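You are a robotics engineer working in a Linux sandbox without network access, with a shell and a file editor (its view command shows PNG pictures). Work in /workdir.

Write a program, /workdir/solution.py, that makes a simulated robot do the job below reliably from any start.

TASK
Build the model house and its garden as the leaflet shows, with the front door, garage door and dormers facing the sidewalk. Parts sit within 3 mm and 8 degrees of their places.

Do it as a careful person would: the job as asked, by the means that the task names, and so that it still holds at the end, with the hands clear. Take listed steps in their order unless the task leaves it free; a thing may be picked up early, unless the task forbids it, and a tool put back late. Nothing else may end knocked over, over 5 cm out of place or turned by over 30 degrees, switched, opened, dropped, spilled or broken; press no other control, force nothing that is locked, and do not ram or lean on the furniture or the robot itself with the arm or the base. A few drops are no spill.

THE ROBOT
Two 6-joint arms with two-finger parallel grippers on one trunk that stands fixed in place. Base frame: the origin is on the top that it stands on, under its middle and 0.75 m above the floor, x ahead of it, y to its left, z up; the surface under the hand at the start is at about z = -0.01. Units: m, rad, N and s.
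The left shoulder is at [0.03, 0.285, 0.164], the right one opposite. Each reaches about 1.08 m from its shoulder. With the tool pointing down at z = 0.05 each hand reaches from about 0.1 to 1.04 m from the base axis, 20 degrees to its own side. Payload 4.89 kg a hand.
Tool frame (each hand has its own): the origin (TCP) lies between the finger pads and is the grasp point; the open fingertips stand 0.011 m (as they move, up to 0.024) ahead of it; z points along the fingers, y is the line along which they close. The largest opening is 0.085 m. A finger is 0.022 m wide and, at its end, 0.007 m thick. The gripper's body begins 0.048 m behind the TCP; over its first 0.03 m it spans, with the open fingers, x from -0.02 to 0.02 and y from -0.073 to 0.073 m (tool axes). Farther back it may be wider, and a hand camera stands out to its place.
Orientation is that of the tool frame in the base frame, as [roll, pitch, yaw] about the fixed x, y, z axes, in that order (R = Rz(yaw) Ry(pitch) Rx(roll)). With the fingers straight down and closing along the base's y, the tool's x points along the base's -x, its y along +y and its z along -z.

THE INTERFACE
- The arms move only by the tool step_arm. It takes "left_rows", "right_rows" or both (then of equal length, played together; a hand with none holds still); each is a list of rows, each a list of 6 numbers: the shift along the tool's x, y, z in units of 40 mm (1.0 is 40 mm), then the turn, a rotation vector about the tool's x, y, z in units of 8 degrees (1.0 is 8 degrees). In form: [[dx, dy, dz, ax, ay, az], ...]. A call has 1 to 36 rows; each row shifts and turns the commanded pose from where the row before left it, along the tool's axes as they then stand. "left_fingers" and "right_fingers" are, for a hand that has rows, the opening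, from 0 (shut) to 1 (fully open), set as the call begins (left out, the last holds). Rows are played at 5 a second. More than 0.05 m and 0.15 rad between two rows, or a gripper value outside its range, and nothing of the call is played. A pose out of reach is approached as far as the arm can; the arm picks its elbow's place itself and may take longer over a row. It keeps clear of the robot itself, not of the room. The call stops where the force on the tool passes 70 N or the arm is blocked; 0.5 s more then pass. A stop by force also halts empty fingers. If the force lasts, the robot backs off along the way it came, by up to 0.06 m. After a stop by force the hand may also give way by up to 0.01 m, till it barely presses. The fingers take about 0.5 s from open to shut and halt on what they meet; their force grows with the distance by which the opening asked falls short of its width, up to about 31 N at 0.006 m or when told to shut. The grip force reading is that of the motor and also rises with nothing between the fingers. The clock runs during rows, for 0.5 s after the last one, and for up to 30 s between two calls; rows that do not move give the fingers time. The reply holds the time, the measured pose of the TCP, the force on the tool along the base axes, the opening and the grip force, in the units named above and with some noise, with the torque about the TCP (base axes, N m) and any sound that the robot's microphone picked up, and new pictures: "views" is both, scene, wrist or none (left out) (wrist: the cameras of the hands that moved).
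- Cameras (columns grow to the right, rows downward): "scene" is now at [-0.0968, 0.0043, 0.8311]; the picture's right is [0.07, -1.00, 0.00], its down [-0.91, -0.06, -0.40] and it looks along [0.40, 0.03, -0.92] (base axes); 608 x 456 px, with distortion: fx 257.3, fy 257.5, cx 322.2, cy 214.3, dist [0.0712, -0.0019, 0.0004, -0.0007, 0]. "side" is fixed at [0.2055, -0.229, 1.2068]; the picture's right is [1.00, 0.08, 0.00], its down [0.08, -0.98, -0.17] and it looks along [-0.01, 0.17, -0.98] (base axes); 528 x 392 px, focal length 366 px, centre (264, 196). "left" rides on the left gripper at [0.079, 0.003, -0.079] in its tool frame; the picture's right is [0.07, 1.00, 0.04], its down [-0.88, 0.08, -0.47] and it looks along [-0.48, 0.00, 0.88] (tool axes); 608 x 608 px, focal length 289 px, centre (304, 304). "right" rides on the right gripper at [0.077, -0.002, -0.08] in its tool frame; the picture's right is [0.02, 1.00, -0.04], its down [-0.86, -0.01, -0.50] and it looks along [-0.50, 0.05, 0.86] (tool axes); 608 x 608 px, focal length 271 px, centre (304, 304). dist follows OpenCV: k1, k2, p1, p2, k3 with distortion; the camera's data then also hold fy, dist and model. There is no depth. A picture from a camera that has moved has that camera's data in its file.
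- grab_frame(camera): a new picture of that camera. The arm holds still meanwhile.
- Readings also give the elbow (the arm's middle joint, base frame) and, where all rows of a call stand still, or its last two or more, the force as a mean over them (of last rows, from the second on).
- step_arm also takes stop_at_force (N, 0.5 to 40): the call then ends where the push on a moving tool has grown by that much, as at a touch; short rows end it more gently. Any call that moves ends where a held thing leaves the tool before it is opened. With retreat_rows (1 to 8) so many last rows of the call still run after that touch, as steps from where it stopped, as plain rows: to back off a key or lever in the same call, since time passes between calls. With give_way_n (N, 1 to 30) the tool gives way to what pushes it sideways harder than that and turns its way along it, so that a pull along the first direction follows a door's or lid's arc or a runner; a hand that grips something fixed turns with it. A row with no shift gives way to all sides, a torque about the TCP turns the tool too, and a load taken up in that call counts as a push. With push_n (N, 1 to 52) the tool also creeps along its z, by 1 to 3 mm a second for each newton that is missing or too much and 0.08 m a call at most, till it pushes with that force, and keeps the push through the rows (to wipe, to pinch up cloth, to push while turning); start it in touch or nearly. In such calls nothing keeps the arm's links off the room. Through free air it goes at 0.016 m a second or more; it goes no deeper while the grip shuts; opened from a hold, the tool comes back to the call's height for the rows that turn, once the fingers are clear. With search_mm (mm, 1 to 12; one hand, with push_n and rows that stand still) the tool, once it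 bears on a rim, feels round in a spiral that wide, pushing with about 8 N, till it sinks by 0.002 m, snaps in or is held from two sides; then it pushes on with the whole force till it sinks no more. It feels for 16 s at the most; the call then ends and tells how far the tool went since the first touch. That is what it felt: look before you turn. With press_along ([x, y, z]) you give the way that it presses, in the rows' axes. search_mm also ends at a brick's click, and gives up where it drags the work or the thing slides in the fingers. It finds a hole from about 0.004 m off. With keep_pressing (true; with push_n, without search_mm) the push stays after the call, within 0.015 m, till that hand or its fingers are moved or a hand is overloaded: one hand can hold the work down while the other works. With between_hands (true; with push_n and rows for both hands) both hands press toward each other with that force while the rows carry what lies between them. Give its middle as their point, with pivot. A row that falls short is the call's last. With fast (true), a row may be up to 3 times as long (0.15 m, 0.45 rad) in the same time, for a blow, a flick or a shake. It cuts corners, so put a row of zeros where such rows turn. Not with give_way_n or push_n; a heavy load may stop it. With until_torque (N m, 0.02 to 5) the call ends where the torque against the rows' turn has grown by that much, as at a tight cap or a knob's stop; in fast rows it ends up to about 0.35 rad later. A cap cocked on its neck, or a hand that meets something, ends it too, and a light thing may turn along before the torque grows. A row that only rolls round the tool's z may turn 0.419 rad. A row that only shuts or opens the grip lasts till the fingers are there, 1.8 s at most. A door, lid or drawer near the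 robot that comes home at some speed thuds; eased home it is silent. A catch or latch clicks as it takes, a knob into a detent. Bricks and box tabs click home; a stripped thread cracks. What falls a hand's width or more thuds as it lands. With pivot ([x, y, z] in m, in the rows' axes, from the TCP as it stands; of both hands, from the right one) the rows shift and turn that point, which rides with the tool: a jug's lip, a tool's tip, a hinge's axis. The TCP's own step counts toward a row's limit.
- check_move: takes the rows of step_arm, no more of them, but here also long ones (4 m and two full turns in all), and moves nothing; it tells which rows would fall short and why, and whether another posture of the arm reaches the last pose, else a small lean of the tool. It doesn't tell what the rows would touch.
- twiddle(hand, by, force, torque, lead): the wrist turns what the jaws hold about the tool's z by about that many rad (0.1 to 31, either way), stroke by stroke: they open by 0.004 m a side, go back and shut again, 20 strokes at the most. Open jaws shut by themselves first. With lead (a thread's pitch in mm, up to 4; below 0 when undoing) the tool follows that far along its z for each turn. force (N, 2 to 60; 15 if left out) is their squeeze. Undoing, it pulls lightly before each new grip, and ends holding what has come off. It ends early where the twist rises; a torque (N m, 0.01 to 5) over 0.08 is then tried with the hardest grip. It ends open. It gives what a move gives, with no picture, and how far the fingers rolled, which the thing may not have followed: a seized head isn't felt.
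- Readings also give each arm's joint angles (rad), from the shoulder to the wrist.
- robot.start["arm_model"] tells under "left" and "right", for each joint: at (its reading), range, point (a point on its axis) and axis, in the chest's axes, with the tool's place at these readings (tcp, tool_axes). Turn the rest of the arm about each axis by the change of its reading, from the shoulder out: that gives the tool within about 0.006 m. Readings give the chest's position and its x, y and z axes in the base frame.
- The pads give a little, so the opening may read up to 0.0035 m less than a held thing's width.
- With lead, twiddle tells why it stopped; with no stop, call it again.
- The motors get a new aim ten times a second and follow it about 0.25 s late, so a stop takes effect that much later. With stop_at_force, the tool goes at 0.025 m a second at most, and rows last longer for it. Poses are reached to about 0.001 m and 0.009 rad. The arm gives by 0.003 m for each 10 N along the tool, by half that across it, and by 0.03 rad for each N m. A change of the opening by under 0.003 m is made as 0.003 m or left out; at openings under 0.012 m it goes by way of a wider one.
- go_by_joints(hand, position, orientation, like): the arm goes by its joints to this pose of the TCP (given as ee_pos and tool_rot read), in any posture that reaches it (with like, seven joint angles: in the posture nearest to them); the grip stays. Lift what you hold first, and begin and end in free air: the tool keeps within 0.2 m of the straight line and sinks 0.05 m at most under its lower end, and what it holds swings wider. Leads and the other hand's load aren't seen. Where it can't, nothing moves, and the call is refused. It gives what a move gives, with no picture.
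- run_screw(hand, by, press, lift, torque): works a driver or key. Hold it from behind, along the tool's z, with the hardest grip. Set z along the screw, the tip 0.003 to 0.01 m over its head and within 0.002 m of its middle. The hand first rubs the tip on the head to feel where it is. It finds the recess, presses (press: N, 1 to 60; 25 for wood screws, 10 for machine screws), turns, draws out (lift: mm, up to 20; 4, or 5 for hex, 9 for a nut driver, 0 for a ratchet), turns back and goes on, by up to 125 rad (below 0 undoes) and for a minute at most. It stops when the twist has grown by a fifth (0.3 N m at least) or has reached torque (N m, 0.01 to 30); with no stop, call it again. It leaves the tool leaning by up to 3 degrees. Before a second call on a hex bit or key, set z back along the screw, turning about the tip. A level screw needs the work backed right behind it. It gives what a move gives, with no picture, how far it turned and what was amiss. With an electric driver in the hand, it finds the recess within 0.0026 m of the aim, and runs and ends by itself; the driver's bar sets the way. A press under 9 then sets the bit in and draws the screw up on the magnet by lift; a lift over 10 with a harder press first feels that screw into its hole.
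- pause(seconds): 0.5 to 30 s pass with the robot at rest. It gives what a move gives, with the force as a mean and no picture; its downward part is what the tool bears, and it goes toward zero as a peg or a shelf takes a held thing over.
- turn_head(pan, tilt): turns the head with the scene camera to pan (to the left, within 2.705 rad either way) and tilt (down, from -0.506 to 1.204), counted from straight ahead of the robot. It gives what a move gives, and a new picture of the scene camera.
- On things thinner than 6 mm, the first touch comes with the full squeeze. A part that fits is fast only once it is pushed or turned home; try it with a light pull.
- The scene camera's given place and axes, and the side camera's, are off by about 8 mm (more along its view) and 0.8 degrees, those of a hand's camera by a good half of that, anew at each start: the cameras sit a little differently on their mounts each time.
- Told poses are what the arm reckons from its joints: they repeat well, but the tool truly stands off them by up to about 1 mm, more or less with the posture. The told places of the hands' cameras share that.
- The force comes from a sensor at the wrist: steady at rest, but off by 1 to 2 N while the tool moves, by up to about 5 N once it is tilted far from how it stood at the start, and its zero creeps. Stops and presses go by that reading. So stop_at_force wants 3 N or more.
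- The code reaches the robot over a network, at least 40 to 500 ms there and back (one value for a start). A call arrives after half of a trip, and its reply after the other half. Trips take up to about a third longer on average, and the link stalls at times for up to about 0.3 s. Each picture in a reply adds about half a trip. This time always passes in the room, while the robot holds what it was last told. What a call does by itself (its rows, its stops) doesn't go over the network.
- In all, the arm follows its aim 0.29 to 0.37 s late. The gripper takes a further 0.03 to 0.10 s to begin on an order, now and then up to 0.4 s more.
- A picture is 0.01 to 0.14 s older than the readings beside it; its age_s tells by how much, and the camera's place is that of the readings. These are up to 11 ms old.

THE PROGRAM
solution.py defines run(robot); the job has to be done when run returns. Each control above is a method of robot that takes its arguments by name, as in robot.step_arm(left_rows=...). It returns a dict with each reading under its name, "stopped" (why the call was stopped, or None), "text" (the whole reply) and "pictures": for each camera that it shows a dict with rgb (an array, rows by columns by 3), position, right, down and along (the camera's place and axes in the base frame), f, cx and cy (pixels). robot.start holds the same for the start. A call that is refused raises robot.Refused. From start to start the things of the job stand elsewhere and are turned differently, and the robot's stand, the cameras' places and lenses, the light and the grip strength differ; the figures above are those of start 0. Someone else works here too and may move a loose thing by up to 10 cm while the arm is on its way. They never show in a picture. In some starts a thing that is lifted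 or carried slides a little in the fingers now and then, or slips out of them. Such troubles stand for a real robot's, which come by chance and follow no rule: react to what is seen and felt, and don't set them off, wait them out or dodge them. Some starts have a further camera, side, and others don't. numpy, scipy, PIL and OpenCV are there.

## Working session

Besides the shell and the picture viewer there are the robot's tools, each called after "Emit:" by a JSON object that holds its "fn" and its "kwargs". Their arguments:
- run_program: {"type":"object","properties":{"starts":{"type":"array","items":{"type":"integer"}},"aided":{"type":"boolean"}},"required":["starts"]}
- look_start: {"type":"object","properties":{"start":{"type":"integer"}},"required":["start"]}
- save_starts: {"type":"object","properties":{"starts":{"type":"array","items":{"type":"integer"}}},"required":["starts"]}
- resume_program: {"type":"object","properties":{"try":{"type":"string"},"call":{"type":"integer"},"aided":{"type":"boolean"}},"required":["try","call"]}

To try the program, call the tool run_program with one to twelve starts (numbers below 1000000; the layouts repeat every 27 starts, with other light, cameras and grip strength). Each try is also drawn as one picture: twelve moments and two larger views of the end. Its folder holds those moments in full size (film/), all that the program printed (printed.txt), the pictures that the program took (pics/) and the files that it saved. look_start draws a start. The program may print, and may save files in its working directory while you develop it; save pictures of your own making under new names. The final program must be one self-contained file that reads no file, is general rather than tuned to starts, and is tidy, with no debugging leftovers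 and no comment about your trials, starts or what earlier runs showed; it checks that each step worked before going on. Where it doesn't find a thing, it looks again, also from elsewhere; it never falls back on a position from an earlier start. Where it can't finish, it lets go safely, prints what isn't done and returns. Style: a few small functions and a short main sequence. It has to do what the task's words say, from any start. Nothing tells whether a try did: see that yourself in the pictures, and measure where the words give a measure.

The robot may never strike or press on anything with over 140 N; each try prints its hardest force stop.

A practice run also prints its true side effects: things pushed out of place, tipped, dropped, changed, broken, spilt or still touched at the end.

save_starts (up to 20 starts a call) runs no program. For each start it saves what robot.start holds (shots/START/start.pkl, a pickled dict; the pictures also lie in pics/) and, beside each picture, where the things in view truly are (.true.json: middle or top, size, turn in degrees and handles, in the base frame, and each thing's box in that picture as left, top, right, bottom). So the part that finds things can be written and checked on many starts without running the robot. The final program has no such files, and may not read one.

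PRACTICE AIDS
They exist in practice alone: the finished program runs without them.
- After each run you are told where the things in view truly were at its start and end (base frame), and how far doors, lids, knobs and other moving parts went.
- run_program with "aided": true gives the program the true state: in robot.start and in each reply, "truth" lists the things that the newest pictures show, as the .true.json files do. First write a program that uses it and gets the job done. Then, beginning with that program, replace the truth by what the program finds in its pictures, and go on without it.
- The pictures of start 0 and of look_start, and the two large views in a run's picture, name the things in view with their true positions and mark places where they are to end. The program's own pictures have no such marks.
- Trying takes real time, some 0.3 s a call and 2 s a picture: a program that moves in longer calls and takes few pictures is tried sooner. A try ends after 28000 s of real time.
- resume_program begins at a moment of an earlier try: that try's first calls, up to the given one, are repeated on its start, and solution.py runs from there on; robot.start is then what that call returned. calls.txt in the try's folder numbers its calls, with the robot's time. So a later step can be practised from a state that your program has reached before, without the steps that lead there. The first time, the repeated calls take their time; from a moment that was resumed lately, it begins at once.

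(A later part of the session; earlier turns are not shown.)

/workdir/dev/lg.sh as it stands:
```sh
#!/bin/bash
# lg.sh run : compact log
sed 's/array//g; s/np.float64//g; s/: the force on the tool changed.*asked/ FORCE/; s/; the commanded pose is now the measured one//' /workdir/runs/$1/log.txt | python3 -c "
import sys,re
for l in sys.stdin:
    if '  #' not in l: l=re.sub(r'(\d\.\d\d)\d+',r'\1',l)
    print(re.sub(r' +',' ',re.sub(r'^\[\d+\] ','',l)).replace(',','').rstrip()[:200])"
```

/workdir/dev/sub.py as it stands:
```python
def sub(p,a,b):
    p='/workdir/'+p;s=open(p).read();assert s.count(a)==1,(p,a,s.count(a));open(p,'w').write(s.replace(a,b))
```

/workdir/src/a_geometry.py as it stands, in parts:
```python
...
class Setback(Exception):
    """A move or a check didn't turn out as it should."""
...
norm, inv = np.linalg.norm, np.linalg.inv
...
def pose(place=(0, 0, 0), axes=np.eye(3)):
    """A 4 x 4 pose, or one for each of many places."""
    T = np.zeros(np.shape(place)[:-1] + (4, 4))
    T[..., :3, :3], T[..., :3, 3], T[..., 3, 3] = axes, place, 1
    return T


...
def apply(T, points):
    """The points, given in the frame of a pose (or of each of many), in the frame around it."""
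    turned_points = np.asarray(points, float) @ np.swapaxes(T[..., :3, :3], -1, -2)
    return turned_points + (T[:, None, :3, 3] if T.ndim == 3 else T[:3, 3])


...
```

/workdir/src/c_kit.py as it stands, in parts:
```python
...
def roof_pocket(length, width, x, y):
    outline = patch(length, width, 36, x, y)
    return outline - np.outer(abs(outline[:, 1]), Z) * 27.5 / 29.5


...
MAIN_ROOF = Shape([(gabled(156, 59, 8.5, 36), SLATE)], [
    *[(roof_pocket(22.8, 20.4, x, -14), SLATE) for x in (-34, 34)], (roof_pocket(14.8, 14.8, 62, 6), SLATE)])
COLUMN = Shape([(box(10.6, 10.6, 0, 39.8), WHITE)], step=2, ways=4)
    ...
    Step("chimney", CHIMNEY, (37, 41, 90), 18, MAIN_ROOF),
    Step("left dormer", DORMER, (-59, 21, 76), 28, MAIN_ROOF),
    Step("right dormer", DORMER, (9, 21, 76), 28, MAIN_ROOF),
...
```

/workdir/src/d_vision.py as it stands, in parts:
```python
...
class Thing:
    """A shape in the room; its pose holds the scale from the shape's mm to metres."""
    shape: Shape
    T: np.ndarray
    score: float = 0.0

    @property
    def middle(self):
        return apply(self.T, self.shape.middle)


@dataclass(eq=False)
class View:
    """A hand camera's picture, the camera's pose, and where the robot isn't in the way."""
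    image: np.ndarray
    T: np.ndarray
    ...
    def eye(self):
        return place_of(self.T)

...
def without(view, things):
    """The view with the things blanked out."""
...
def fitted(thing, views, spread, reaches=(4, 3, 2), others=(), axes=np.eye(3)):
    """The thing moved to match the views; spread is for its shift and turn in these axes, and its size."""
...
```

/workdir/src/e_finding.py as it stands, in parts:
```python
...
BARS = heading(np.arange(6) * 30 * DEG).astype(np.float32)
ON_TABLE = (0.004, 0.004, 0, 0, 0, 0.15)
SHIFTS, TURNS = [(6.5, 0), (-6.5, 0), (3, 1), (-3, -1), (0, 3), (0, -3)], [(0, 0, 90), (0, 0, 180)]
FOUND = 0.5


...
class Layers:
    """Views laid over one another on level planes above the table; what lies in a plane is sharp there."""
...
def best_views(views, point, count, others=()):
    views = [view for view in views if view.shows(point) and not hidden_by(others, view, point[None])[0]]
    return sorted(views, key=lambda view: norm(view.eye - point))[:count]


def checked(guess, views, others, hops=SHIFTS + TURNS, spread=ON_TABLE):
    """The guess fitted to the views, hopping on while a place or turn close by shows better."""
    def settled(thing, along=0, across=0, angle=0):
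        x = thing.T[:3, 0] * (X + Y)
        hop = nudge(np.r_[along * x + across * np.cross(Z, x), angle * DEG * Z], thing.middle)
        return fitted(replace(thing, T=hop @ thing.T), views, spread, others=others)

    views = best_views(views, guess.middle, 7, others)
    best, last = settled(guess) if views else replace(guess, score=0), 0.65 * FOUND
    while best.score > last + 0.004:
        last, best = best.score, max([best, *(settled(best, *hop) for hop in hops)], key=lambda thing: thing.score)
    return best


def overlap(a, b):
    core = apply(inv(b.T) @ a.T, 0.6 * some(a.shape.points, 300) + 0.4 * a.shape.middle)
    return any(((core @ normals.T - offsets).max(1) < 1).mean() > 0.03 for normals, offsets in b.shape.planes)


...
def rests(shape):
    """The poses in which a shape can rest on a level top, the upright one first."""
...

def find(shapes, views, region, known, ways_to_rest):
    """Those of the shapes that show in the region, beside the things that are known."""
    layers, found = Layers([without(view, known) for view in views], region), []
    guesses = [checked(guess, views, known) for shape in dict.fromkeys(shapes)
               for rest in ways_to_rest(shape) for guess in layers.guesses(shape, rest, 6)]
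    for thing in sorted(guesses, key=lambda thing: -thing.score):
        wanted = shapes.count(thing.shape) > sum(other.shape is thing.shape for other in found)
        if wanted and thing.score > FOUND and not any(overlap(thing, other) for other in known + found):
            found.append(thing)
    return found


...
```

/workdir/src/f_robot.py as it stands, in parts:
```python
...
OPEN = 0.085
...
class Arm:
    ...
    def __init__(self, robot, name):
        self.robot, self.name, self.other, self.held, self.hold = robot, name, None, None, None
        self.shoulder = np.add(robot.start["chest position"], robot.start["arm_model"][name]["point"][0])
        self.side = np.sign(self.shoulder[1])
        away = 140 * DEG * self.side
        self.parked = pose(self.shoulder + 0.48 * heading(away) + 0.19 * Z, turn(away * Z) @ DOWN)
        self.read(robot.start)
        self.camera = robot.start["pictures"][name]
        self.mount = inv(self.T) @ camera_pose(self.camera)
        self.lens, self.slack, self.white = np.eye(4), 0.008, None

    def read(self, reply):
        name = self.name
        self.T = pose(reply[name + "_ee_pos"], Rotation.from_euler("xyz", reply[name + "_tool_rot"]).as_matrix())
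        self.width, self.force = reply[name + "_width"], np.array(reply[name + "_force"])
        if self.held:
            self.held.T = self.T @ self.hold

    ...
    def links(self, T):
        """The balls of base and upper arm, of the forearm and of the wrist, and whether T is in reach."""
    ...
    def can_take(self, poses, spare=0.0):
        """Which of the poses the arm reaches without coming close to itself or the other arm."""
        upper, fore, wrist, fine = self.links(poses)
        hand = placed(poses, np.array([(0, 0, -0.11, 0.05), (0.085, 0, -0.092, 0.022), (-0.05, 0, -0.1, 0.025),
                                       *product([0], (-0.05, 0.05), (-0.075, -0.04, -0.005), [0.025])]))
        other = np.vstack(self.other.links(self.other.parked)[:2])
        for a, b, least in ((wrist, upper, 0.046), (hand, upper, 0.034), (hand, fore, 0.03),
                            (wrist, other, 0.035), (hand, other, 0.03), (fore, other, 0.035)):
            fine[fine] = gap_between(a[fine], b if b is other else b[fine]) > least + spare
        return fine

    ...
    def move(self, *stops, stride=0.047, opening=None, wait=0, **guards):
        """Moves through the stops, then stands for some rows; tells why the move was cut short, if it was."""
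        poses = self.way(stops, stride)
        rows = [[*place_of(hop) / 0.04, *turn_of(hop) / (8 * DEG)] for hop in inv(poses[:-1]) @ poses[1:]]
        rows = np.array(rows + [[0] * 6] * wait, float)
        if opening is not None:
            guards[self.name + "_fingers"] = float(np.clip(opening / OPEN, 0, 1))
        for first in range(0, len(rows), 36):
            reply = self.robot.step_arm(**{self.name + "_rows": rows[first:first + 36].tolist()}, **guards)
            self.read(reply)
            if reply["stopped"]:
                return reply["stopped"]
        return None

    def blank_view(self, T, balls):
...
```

```bash
cd /workdir; ls runs/009_start5 runs/009_start5/film | head -40; bash dev/lg.sh 009_start5 2>&1 | head -120
```

```text
runs/009_start5:
calls.pkl
calls.txt
film
film.png
log.txt
pics
printed.txt
solution.py

runs/009_start5/film:
00_0s.png
01_52s.png
02_80s.png
03_124s.png
04_185s.png
05_245s.png
06_378s.png
07_480s.png
08_671s.png
09_927s.png
10_1036s.png
11_1161s.png
 #1 left 9 t 2.6 [0.4302 0.1821 0.3545] F [0.5 0.1 -0.3] w 0.0851
 #2 right 6 t 4.7 [0.4963 -0.3666 0.3538] F [0.4 -0.3 -0.3] w 0.0851
 #3 right 31 t 11.8 [-0.3084 -0.7273 0.3538] F [0.5 0.3 -0.8] w 0.0851
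 #4 left 10 t 14.8 [0.2415 0.0078 0.3286] F [0.6 1.1 -0.1] w 0.0851
 #5 grab_frame {'camera': 'left'}
 #6 left 18 t 20.0 [0.3158 -0.0878 0.1881] F [-0.3 0.3 -0.1] w 0.0851
 #7 grab_frame {'camera': 'left'}
 #8 left 14 t 24.2 [0.285 -0.1927 0.1763] F [0.6 1.6 -0.7] w 0.0851
 #9 grab_frame {'camera': 'left'}
 #10 left 10 t 27.7 [0.2274 -0.0793 0.2367] F [-0.1 1.9 -1.1] w 0.0851
 #11 grab_frame {'camera': 'left'}
 #12 left 9 t 30.9 [0.3536 -0.046 0.1645] F [-0.2 -0.2 0.4] w 0.0851
 #13 grab_frame {'camera': 'left'}
 #14 left 9 t 34.1 [0.3287 -0.2372 0.1651] F [0.4 0.1 0.0] w 0.0851
 #15 grab_frame {'camera': 'left'}
 #16 left 12 t 38.0 [0.3381 -0.0317 0.1761] F [-1.4 -0.4 -0.7] w 0.0851
 #17 grab_frame {'camera': 'left'}
 #18 left 12 t 41.8 [0.3506 -0.1121 0.2057] F [-0.2 -0.6 -0.1] w 0.0851
 #19 grab_frame {'camera': 'left'}
 #20 left 36 t 51.6 [0.2769 0.8983 0.3564] F [0.0 0.7 -0.3] w 0.0851
 #21 left 23 t 57.9 [-0.3088 0.7271 0.3543] F [-0.3 -0.1 -0.2] w 0.0851
 #22 right 36 t 66.1 [0.3614 -0.1828 0.3513] F [-0.1 -0.1 -0.6] w 0.0851
 #23 right 11 t 69.2 [0.306 -0.1342 0.191] F [1.0 0.4 -0.2] w 0.0851
 #24 grab_frame {'camera': 'right'}
 #25 right 13 t 73.3 [0.2862 -0.1603 0.182] F [0.4 0.1 -0.8] w 0.0851
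 #26 grab_frame {'camera': 'right'}
 #27 right 11 t 76.9 [0.2199 -0.1276 0.2409] F [1.6 -0.7 -1.0] w 0.0851
 #28 grab_frame {'camera': 'right'}
 #29 right 10 t 80.3 [0.3524 -0.0044 0.1701] F [0.1 0.4 -0.6] w 0.0851
 #30 grab_frame {'camera': 'right'}
 #31 right 9 t 83.6 [0.3482 -0.1809 0.1708] F [-0.2 0.3 -1.0] w 0.0851
 #32 grab_frame {'camera': 'right'}
 #33 right 14 t 87.8 [0.3365 -0.0929 0.1817] F [-0.5 0.0 -1.5] w 0.0851
 #34 grab_frame {'camera': 'right'}
 #35 right 11 t 91.5 [0.3507 -0.1135 0.2113] F [-0.5 0.8 -0.9] w 0.0851
 #36 grab_frame {'camera': 'right'}
 #37 right 12 t 97.5 [0.3189 -0.3915 0.2044] F [1.3 0.6 -0.6] w 0.0851
 #38 grab_frame {'camera': 'right'}
 #39 right 9 t 100.8 [0.4855 -0.5111 0.2039] F [0.2 0.1 0.5] w 0.0851
 #40 grab_frame {'camera': 'right'}
 #41 right 7 t 103.6 [0.5598 -0.4359 0.2043] F [0.7 -0.1 -0.8] w 0.0851
 #42 grab_frame {'camera': 'right'}
 #43 right 32 t 111.5 [0.4855 0.1981 0.2031] F [0.7 0.0 -0.6] w 0.0851
 #44 grab_frame {'camera': 'right'}
 #45 right 9 t 114.8 [0.3205 0.3112 0.2037] F [0.8 0.2 -0.5] w 0.0851
 #46 grab_frame {'camera': 'right'}
 #47 right 6 t 117.4 [0.279 0.232 0.204] F [1.0 0.0 -0.5] w 0.0851
 #48 grab_frame {'camera': 'right'}
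 #49 right 10 t 120.9 [0.2017 0.2932 0.2042] F [-0.6 0.5 -0.9] w 0.0851
 #50 grab_frame {'camera': 'right'}
 #51 right 7 t 123.7 [0.1231 0.219 0.2044] F [-0.5 0.0 -1.1] w 0.0851
 #52 grab_frame {'camera': 'right'}
 #53 right 7 t 126.6 [0.1661 0.1742 0.175] F [-2.0 0.0 -0.5] w 0.0851
 #54 grab_frame {'camera': 'right'}
 #55 right 15 t 131.0 [0.5524 0.2392 0.2035] F [0.5 0.0 -0.4] w 0.0851
 #56 grab_frame {'camera': 'right'}
 #57 right 36 t 139.7 [0.604 0.2785 0.203] F [0.7 -0.6 -1.1] w 0.0851
 #58 right 7 t 142.0 [0.6102 0.2827 0.2029] F [0.3 -0.6 -1.1] w 0.0851
 #59 grab_frame {'camera': 'right'}
 #60 right 36 t 151.9 [0.5878 0.0407 0.2946] F [0.2 -0.5 -1.1] w 0.0851
 #61 right 36 t 160.0 [0.3986 -0.601 0.291] F [0.1 -0.2 -0.9] w 0.0851
 #62 right 12 t 163.3 [0.2265 -0.6276 0.2033] F [0.3 -0.3 -0.6] w 0.0851
 #63 grab_frame {'camera': 'right'}
 #64 right 7 t 166.1 [0.1608 -0.7168 0.2042] F [0.9 0.0 -0.9] w 0.0851
 #65 grab_frame {'camera': 'right'}
 #66 right 9 t 169.4 [-0.0394 -0.6704 0.2033] F [0.8 -0.5 -1.1] w 0.0851
 #67 grab_frame {'camera': 'right'}
 #68 right 27 t 176.2 [-0.0318 -0.2212 0.2046] F [0.4 0.3 0.1] w 0.0851
 #69 grab_frame {'camera': 'right'}
 #70 right 36 t 184.9 [-0.0175 -0.1859 0.2042] F [0.6 -0.4 -0.9] w 0.0851
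 #71 grab_frame {'camera': 'right'}
 #72 right 36 t 193.6 [0.4608 -0.209 0.2056] F [-0.2 -0.4 -0.3] w 0.0851
 #73 right 14 t 197.3 [0.5777 -0.3974 0.2054] F [0.6 0.1 -0.6] w 0.0851
 #74 grab_frame {'camera': 'right'}
 #75 right 9 t 200.6 [0.5558 -0.5672 0.2045] F [-0.5 0.8 -0.2] w 0.0851
 #76 grab_frame {'camera': 'right'}
 #77 right 13 t 204.6 [0.1908 -0.5451 0.1758] F [-1.4 0.0 -0.6] w 0.0851
 #78 grab_frame {'camera': 'right'}
 #79 right 36 t 213.4 [0.0731 -0.2066 0.1999] F [0.1 0.4 0.0] w 0.0851
 #80 right 10 t 216.3 [-0.0243 -0.2159 0.2037] F [0.1 0.1 -0.1] w 0.0851
 #81 grab_frame {'camera': 'right'}
 #82 right 27 t 223.9 [0.007 0.2123 0.2048] F [0.6 0.2 0.6] w 0.0851
 #83 grab_frame {'camera': 'right'}
 #84 right 11 t 227.5 [0.242 0.3717 0.2044] F [-0.3 -0.1 -0.5] w 0.0851
 #85 grab_frame {'camera': 'right'}
 #86 right 9 t 230.8 [0.4313 0.3189 0.2037] F [-0.1 -0.3 -0.7] w 0.0851
 #87 grab_frame {'camera': 'right'}
 #88 right 19 t 236.0 [0.5345 0.3008 0.1759] F [1.2 -1.7 -0.8] w 0.0851
 #89 grab_frame {'camera': 'right'}
 #90 right 36 t 244.9 [0.3844 -0.6504 0.3562] F [-0.3 1.0 0.1] w 0.0851
 #91 right 26 t 251.0 [-0.3107 -0.7267 0.357] F [0.6 -0.6 -0.3] w 0.0851
 #92 left 36 t 259.3 [0.6309 0.4689 0.3528] F [0.7 2.6 -1.6] w 0.0851
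 #93 left 29 t 266.0 [0.1723 -0.1998 0.171] F [-2.2 2.5 -1.6] w 0.0851
 #94 grab_frame {'camera': 'left'}
scale 0.00 table -0.00 0 [(0.86) (0.84) (0.83) (0.82) (0.82) (0.82) (0.82) (0.81) (0.79) (0.78) (0.76) (0.75) (0.72) (0.7) (0.69) (0.67) (0.66) (0.78)]
===== porch deck
 #95 left 36 t 301.4 [0.4632 0.7909 0.3545] F [1.0 0.5 -0.6] w 0.0851
 #96 left 29 t 308.1 [-0.3042 0.7303 0.3563] F [-0.3 0.8 -1.0] w 0.0851
 #97 right 36 t 316.7 [0.5573 -0.3899 0.2173] F [-0.1 -0.6 -0.6] w 0.0425
 #98 right 6 t 318.8 [0.5567 -0.3896 0.0787] F [-0.7 -0.1 0.3] w 0.0425
 #99 grab_frame {'camera': 'right'}
hover 0.86 [0.29 0.10 0. ]
 #100 right 17 t 323.7 [0.5587 -0.391 0.0301] F [0.0 0.3 -0.3] w 0.0425
 #101 right 5 t 325.8 [0.5587 -0.391 0.0302] F [0.5 0.1 0.3] w 0.03
 #102 grab_frame {'camera': 'right'}
gripped 0.53 [ 0.09 -0.53 0.11] 0.03 0.02
 #103 right 7 t 328.7 [0.5582 -0.3911 0.0795] F [0.2 -0.1 -1.1] w 0.03
 #104 right 26 t 335.1 [0.3092 -0.0725 0.0649] F [0.3 0.4 -0.1] w 0.03
 #105 right 7 t 337.4 [0.309 -0.0734 0.0582] F [-0.3 -0.5 -0.9] w 0.03
 #106 grab_frame {'camera': 'right'}
hold ((0.52) ([-0.01 0.01 0.05]) ([-0.00 0.00 0.04])) ((0.53) ([-0.71 -0.10 1.15]) ([-0.10 -0.09 0.23]))
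seat [ 0.47 0.01 0.08 -0.96 2.07 -0.18 0.15 0.00 0. 0. 0. -0.25]
aim [ -0.02 -0.14 -15.11] [-0.23 0.04 0.18]
 #107 right 8 t 340.5 [0.309 -0.0732 0.0493] F [-0.2 -0.5 -0.7] w 0.03
 #108 right 21 t 343.1 [0.309 -0.0733 0.0442] F [0.2 0.0 -0.2] w 0.03 stopped in row 9 (right hand) FORCE; the commanded pose now lies on the row's line as far along as the tool got"}
TOUCH porch deck left 0.91 off [-0.06 0.16 0.90] [ 0.2 0. -0.2]
 #109 right 5 t 345.2 [0.309 -0.0733 0.0442] F [0.0 0.1 0.1] w 0.0359
 #110 right 4 t 347.0 [0.3089 -0.0734 0.0638] F [0.4 -0.1 -0.7] w 0.0359
 #111 right 3 t 348.5 [0.3089 -0.0734 0.0636] F [0.3 0.1 -0.5] w 0.0359
 #112 grab_frame {'camera': 'right'}
```

View /workdir/runs/009_start5/film.png

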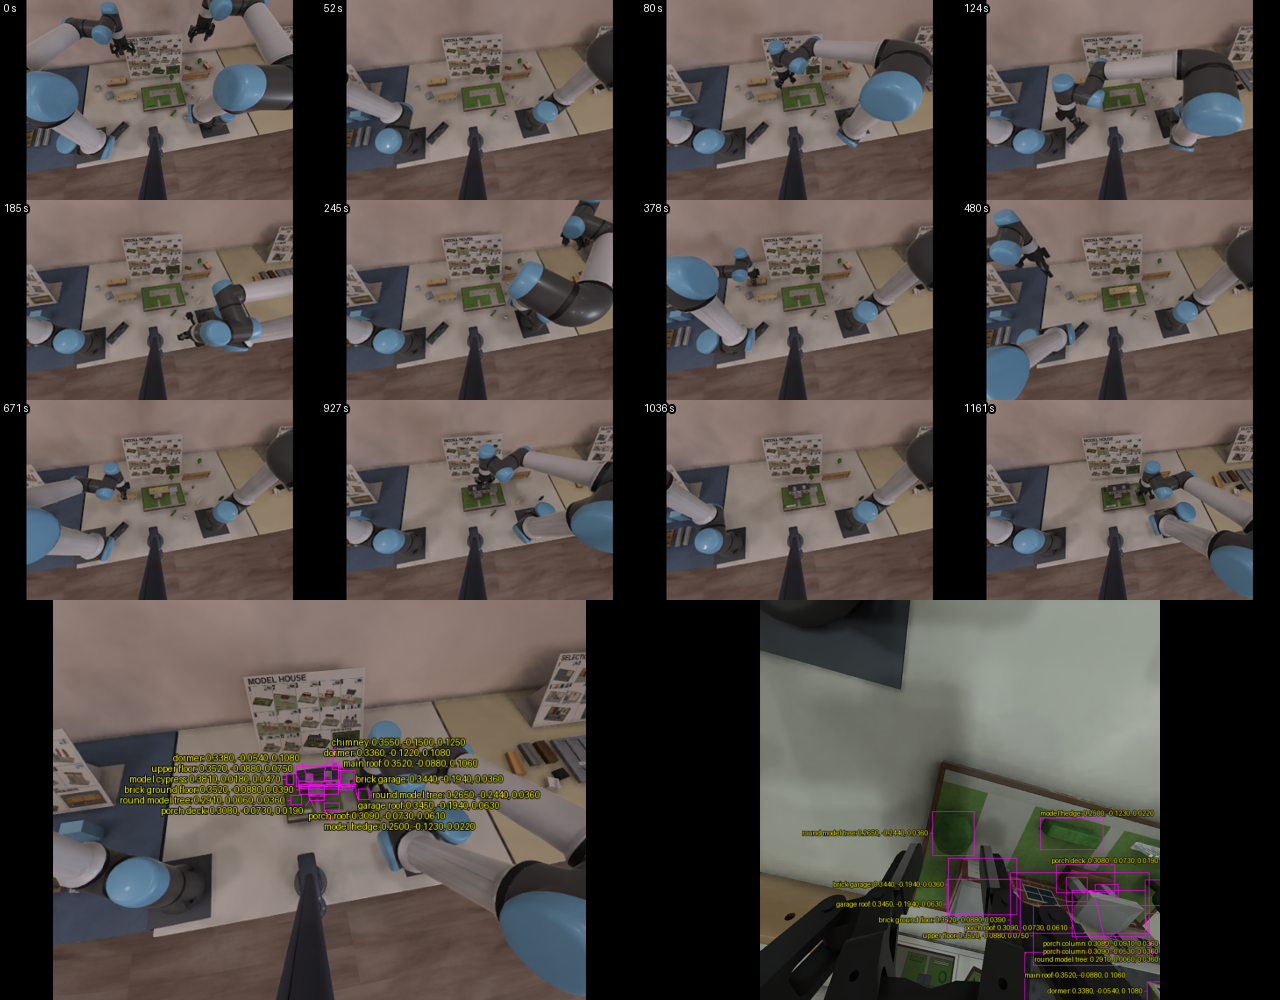

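```bash
cd /workdir; for r in 009_start5 009_start8 009_start26; do echo $r; bash dev/lg.sh $r | grep TOUCH; done
```

```text
009_start5
TOUCH porch deck left 0.91 off [-0.06 0.16 0.90] [ 0.2 0. -0.2]
TOUCH ground floor left 0.14 off [ 0.17 -0.10 0.13] [-1. 1.4 0.6]
TOUCH garage left 0.09 off [0.17 0.54 0.08] [-0.3 0.2 0.1]
TOUCH garage roof left 0.53 off [ 0.63 -0.30 0.53 ] [-0.8 1.3 0.1]
TOUCH left column left 3.03 off [-0.19 -0.60 3.02] [-0.5 0.8 0.1]
TOUCH right column left 3.5 off [0.31 0.18 3.49] [ 0.1 -0.1 0.3]
TOUCH right column left 2.88 off [ 0.29 -0.05 2.87 ] [-0.3 0.2 -0.1]
TOUCH porch roof left 1.4 off [ 0.97 -0.07 1.39] [-0.3 0.4 0.3]
TOUCH upper floor left 0.48 off [-0.30 0.38 0.48] [-0.9 1.4 -0.2]
TOUCH main roof left -0.15 off [ 0.02 0.52 -0.14] [ 0. -0.5 0. ]
TOUCH chimney left 21.95 off [ 0.67 -0.05 21.89] [ 1.2 -0.9 0.7]
TOUCH chimney left 6.02 off [-0.12 -0.07 6.00 ] [-0.2 -0.7 0.4]
TOUCH left dormer left -2.01 off [-0.37 -0.30 -2.00] [-0.2 1. -0.3]
TOUCH right dormer left 25.25 off [ 0.00 -0.80 25.18] [-0.3 -0.3 -0.3]
TOUCH right dormer left 25.1 off [-0.48 0.00 25.02 ] [-0.2 -0.4 -0.7]
TOUCH right dormer left -1.78 off [-0.15 -0.50 -1.77] [-0.3 -0.4 0.4]
TOUCH hedge left -1.54 off [-0.34 -1.15 -1.53 ] [-0.3 0.7 0. ]
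TOUCH fence left 0.08 off [ 0.37 -0.06 0.08] [-0.4 1.3 0. ]
TOUCH cypress left -0.13 off [ 0.19 0.33 -0.12] [-0.2 0.1 0.4]
TOUCH left round tree left -0.38 off [ 0.07 -0.00 -0.37] [ 0. -0.1 -0.7]
TOUCH right round tree left 0.25 off [ 0.13 -0.02 0.25] [-0.2 -0.2 0.3]
009_start8
TOUCH porch deck left 3.54 off [0.05 0.18 3.60] [0.8 0.5 0.5]
TOUCH porch deck left 3.32 off [ 0.03 -0.27 3.38] [0.4 0.5 0.5]
TOUCH porch deck left 3.99 off [ 0.84 -0.10 4.06] [-0.2 1.3 0.5]
TOUCH porch deck left 0.36 off [-0.43 -0.40 0.36 ] [-0.2 0.7 1.8]
TOUCH ground floor left -0.12 off [ 0.01 0.27 -0.12] [-0.7 0.5 -0.5]
TOUCH garage left 0.3 off [0.38 0.28 0.30] [0.7 0. 1.3]
TOUCH garage roof left 0.24 off [0.47 0.27 0.24 ] [1. 0.5 1.3]
TOUCH left column left -2.43 off [-0.16 -0.08 -2.47] [1.7 0.7 0.5]
TOUCH right column left -2.21 off [-0.85 -0.34 -2.25] [0.9 0.7 0.9]
TOUCH porch roof left 0.63 off [ 0.01 -0.39 0.64] [0.2 0.5 1.4]
TOUCH upper floor left 0.37 off [-0.19 -0.37 0.37 ] [0.1 0.3 1.5]
TOUCH main roof left 0.09 off [-0.18 0.53 0.09] [0.4 0.3 0.9]
TOUCH chimney left 10.69 off [ 0.48 -0.04 10.88] [ 0.8 -0.2 -0.4]
TOUCH left dormer left -0.96 off [-1.20 -0.31 -0.97] [0.7 0.6 1.3]
TOUCH right dormer left -2.17 off [-0.58 0.23 -2.20] [ 0. -0.2 0.2]
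009_start26
TOUCH porch deck left 0.31 off [-0.37 -0.40 0.33 ] [ 0.3 -0.8 -0.2]
TOUCH ground floor left 0.08 off [0.27 0.63 0.08] [ 0.6 -0.3 -1.9]
TOUCH garage left 1.15 off [ 0.01 -0.11 1.23] [ 0.7 -1.3 -1.4]
TOUCH garage roof left -0.17 off [ 0.29 -0.32 -0.18] [ 0.2 -0.1 0.6]
TOUCH left column left 4.02 off [0.64 0.01 4.30] [ 0.7 0. -0.4]
TOUCH left column left 4.18 off [0.30 0.02 4.48] [0.3 0.3 1.1]
TOUCH left column left 5.22 off [-0.52 -0.15 5.59] [ 0.3 0.2 -0.1]
TOUCH left column left -3.88 off [ 0.51 0.13 -4.15] [0.3 0. 0.6]
TOUCH right column left -3.26 off [ 0.47 -0.36 -3.49 ] [ 0.4 -0.1 0.6]
TOUCH porch roof left 0.82 off [-0.54 -0.23 0.87] [ 0.1 -0.1 0.9]
TOUCH upper floor left -0.32 off [-0.18 0.45 -0.34 ] [ 0.3 0.7 -0.6]
TOUCH main roof left -0.32 off [-0.00 -0.10 -0.34] [ 0. -1. -0.1]
TOUCH chimney left 23.09 off [ 0.70 0.08 24.73] [ 0.2 -0.7 0.4]
TOUCH chimney left 5.64 off [-0.43 0.01 6.04 ] [-0.1 -0.3 1. ]
TOUCH left dormer left 25.09 off [-0.16 0.21 26.88] [-0.1 -1. -0.1]
TOUCH left dormer left 24.45 off [-0.79 -0.51 26.19] [-0.8 -0.4 0. ]
TOUCH right dormer left -2.38 off [-0.69 -0.93 -2.54] [-0.3 0.8 0.2]
TOUCH hedge left 15.44 off [-0.95 -0.28 16.53] [-0.1 -0.4 1.4]
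TOUCH hedge left 15.73 off [-0.24 0.81 16.85] [0.4 0.7 0.7]
TOUCH hedge left 15.23 off [-0.10 -0.65 16.31] [ 0.7 -0.3 0.5]
TOUCH hedge left 15.63 off [ 0.68 0.54 16.74] [ 0.2 -0.4 1.1]
```

```bash
cd /workdir; bash dev/lg.sh 009_start1 | grep -B6 -A2 "left the tool" | head -14; echo; bash dev/lg.sh 010_start8 | grep -B6 -A1 "left the tool" | head -12; echo; bash dev/lg.sh 009_start8 | grep -A22 "= chimney"; bash dev/lg.sh 009_start8 | grep -A12 "= hedge"
```

```text
hover 0.84 [0.62 0.25 0. ]
 #109 right 11 t 324.0 [0.4349 -0.4995 0.0298] F [-0.4 -0.2 0.7] w 0.0416
 #110 right 5 t 326.2 [0.4349 -0.4995 0.0299] F [-0.3 0.1 0.9] w 0.0297
 #111 grab_frame {'camera': 'right'}
gripped 0.76 [0.08 0.14 0.15 ] 0.02 0.02
 #112 right 4 t 328.6 [0.435 -0.4995 0.05] F [-0.5 0.1 0.1] w 0.0297
 #113 right 36 t 331.7 [0.4602 -0.4406 0.1124] F [-0.1 0.2 0.3] w 0.0 stopped in row 9 (right hand): the held thing left the tool {'stopped in row 9 (right hand)': 'the held thing left the tool; the c
Traceback (most recent call last):
 File "solution.py" line 1225 in run
--
 travel(scene arm raised(goal height))
 ~~~~~~^^^^^^^^^^^^^^^^^^^^^^^^^^^^^^^^^^
 File "solution.py" line 892 in travel
 return reach(arm *stops goal opening=opening)

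hover 0.78 [ 0.16 -0.54 0. ]
 #313 left 13 t 945.5 [0.6425 0.3171 0.0319] F [1.0 1.4 0.9] w 0.0668
 #314 left 5 t 947.6 [0.6424 0.3172 0.0319] F [0.7 1.3 1.3] w 0.0552
 #315 grab_frame {'camera': 'left'}
gripped 0.72 [ 0.01 -0.55 -0.13] 0.05 0.05
 #316 left 4 t 949.3 [0.6423 0.3171 0.0473] F [0.8 1.3 -1.6] w 0.0552
 #317 left 35 t 951.3 [0.6348 0.3137 0.1253] F [1.1 1.2 0.7] w 0.0531 stopped in row 5 (left hand): the held thing left the tool {'stopped in row 5 (left hand)': 'the held thing left the tool; the com
Traceback (most recent call last):
--
 travel(scene arm raised(goal top))
 ~~~~~~^^^^^^^^^^^^^^^^^^^^^^^^^^^^^^^
 File "solution.py" line 892 in travel

===== chimney
 #269 left 36 t 755.3 [-0.077 0.8802 0.3547] F [0.4 1.2 -0.2] w 0.0664
 #270 left 12 t 758.4 [-0.305 0.7297 0.3549] F [0.5 1.1 0.7] w 0.0664
 #271 right 36 t 766.6 [0.315 -0.207 0.3537] F [0.6 0.7 -0.9] w 0.0279
 #272 right 13 t 770.0 [0.2634 -0.1679 0.0742] F [1.1 0.3 -1.0] w 0.0279
 #273 grab_frame {'camera': 'right'}
hover 0.74 [ 0.07 -0.17 -0. ]
 #274 right 13 t 773.6 [0.2635 -0.1681 0.0482] F [0.4 0.9 -0.9] w 0.0279
 #275 right 5 t 775.5 [0.2634 -0.1681 0.0483] F [0.6 1.1 -0.7] w 0.0164
 #276 grab_frame {'camera': 'right'}
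gripped 0.76 [0.31 0.33 0.03] 0.01 0.01
 #277 right 4 t 777.3 [0.2633 -0.1684 0.0683] F [0.3 0.2 -1.6] w 0.0164
 #278 right 19 t 782.0 [0.3786 0.002 0.1931] F [0.8 -0.5 -0.3] w 0.0164
 #279 right 6 t 783.9 [0.3785 0.0027 0.1868] F [0.4 1.0 -0.6] w 0.0164
 #280 grab_frame {'camera': 'right'}
hold ((0.72) ([-0.00 -0.07 -0.01]) ([ 0.01 0.01 -0.00 ])) ((0.73) ([ 0.28 -0.08 -0.46]) ([ 0.12 0.01 -0.02]))
seat [-0.04 0.16 0.01 -0.02 -0.13 0.72 -0.44 0.05 0. 0. 0. 0.33]
aim [ -0.62 -0.42 -34.75] [ 0.24 -0.01 0.04]
 #281 right 8 t 786.5 [0.3785 0.0025 0.1789] F [0.5 0.1 -0.3] w 0.0164
 #282 right 36 t 791.4 [0.3785 0.0026 0.1631] F [0.8 -0.2 -0.4] w 0.016 stopped in row 21 (right hand) FORCE; the commanded pose now lies on the row's line as far along as the tool got"}
TOUCH chimney left 10.69 off [ 0.48 -0.04 10.88] [ 0.8 -0.2 -0.4]
 #283 right 5 t 793.3 [0.3785 0.0026 0.1631] F [0.6 0.0 -1.0] w 0.0221
 #284 right 5 t 795.1 [0.3786 0.0026 0.188] F [0.4 0.7 -1.0] w 0.0221
===== hedge
 #323 right 27 t 917.9 [0.4529 -0.4771 0.0586] F [0.7 -0.4 -0.8] w 0.0252
 #324 grab_frame {'camera': 'right'}
hover 0.83 [0.43 0.05 0. ]
 #325 right 13 t 921.5 [0.4541 -0.4766 0.0292] F [0.3 -0.6 -0.9] w 0.0252
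 #326 right 5 t 923.6 [0.4541 -0.4767 0.0292] F [0.2 -0.3 -1.0] w 0.0 {'heard': 'crash'}
Traceback (most recent call last):
 File "solution.py" line 1224 in run
 pick_up(scenearmpartgrip)
 ~~~~~~~^^^^^^^^^^^^^^^^^^^^^
 File "solution.py" line 1126 in pick_up
 raise Setback("the fingers didn't close on it as they should")
<run_path>.Setback: the fingers didn't close on it as they should
```

```bash
cd /workdir/dev; cat > ed1.py <<'EOF'
from sub import sub
# kit
sub('src/c_kit.py','roof_pocket(22.8, 20.4, x, -14)','roof_pocket(22.8, 20.8, x, -14.5)')
s=open('/workdir/src/c_kit.py').read()
s=s.replace(', -8, ',', -8.5, ').replace(', 21, 76)',', 20.5, 76)')
open('/workdir/src/c_kit.py','w').write(s)
# vision
sub('src/d_vision.py','''    score: float = 0.0

    @property
    def middle(self):
        return apply(self.T, self.shape.middle)
''','''    score: float = 0.0
    step: Step = None

    @property
    def middle(self):
        return apply(self.T, self.shape.middle)

    @property
    def top(self):
        return np.r_[self.middle[:2], apply(self.T, self.shape.corners)[:, 2].max()]
''')
# finding
sub('src/e_finding.py','''ON_TABLE = (0.004, 0.004, 0, 0, 0, 0.15)
''','''ON_TABLE, ANYHOW = (0.004, 0.004, 0, 0, 0, 0.15), (0.004, 0.004, 0.004, 0.15, 0.15, 0.15)
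''')
sub('src/e_finding.py','FOUND = 0.5\n','FOUND, STILL_THERE = 0.5, 0.33\n')
sub('src/e_finding.py','''    views = best_views(views, guess.middle, 7, others)
    best, last = settled(guess) if views else replace(guess, score=0), 0.65 * FOUND
''','''    views = best_views(views, guess.top, 7, others)
    best, last = settled(guess) if views else replace(guess, score=0), STILL_THERE
''')
sub('src/e_finding.py','''def overlap(a, b):''','''def located(guess, views, others, hops=SHIFTS + TURNS):
    """The guess fitted as resting on a level top, unless it shows much better as leaning on something."""
    level = checked(guess, views, others, hops)
    rough = fitted(level, best_views(views, guess.top, 7, others) or views[:1], ANYHOW, (10, 8, 6, 5), others)
    tilted = checked(rough, views, others, [], ANYHOW)
    return tilted if tilted.score > 1.15 * level.score else level


def overlap(a, b):''')
sub('src/e_finding.py','''def find(shapes, views, region, known, ways_to_rest):
    """Those of the shapes that show in the region, beside the things that are known."""
    layers, found = Layers([without(view, known) for view in views], region), []
    guesses = [checked(guess, views, known) for shape in dict.fromkeys(shapes)
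               for rest in ways_to_rest(shape) for guess in layers.guesses(shape, rest, 6)]
''','''def find(shapes, scale, views, region, known, upright):
    """Those of the shapes that show on a level region, beside the things that are known."""
    in_the_way = [thing for thing in known if thing.top[2] > region[0, 2] + 0.008]
    layers, found = Layers([without(view, in_the_way) for view in views], region), []
    guesses = [(checked if upright else located)(guess, views, known)
               for shape in dict.fromkeys(shapes) for rest in rests(shape)[:1 if upright else None]
               for guess in layers.guesses(shape, pose(axes=np.eye(3) * scale) @ rest, 6)]
''')
# robot
sub('src/f_robot.py','''        self.robot, self.name, self.other, self.held, self.hold = robot, name, None, None, None
''','''        self.robot, self.name, self.other, self.barred = robot, name, None, []
        self.opening, self.held, self.hold = OPEN, None, None
''')
sub('src/f_robot.py','''        other = np.vstack(self.other.links(self.other.parked)[:2])
''','''        other = np.vstack(self.other.links(self.other.parked)[:2])
        for T in self.barred:
            fine &= norm((poses - T) * (1, 1, 1, 10), axis=(1, 2)) > 0.3
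''')
sub('src/f_robot.py','''            guards[self.name + "_fingers"] = float(np.clip(opening / OPEN, 0, 1))
''','''            self.opening = float(np.clip(opening, 0.0005, OPEN))
            guards[self.name + "_fingers"] = self.opening / OPEN
''')
sub('src/f_robot.py','''            self.read(reply)
            if reply["stopped"]:''','''            self.read(reply)
            if self.held and (self.width < self.opening + 0.0006 or "left the tool" in str(reply["stopped"])):
                self.held = None
                raise Setback("a part slipped out of the fingers")
            if reply["stopped"]:''')
EOF
python3 ed1.py; grep -n "8.5, \|20.5, " ../src/c_kit.py
```

```text
57:MAIN_ROOF = Shape([(gabled(156, 59, 8.5, 36), SLATE)], [
93:    Step("porch deck", DECK, (-40, -8.5, -4), 4, PLATE),
97:    Step("left column", COLUMN, (-59, -8.5, 0), 9, DECK),
98:    Step("right column", COLUMN, (-21, -8.5, 0), 9, DECK),
99:    Step("porch roof", PORCH_ROOF, (-40, -8.5, 35), 5, COLUMN),
103:    Step("left dormer", DORMER, (-59, 20.5, 76), 28, MAIN_ROOF),
104:    Step("right dormer", DORMER, (9, 20.5, 76), 28, MAIN_ROOF),
```

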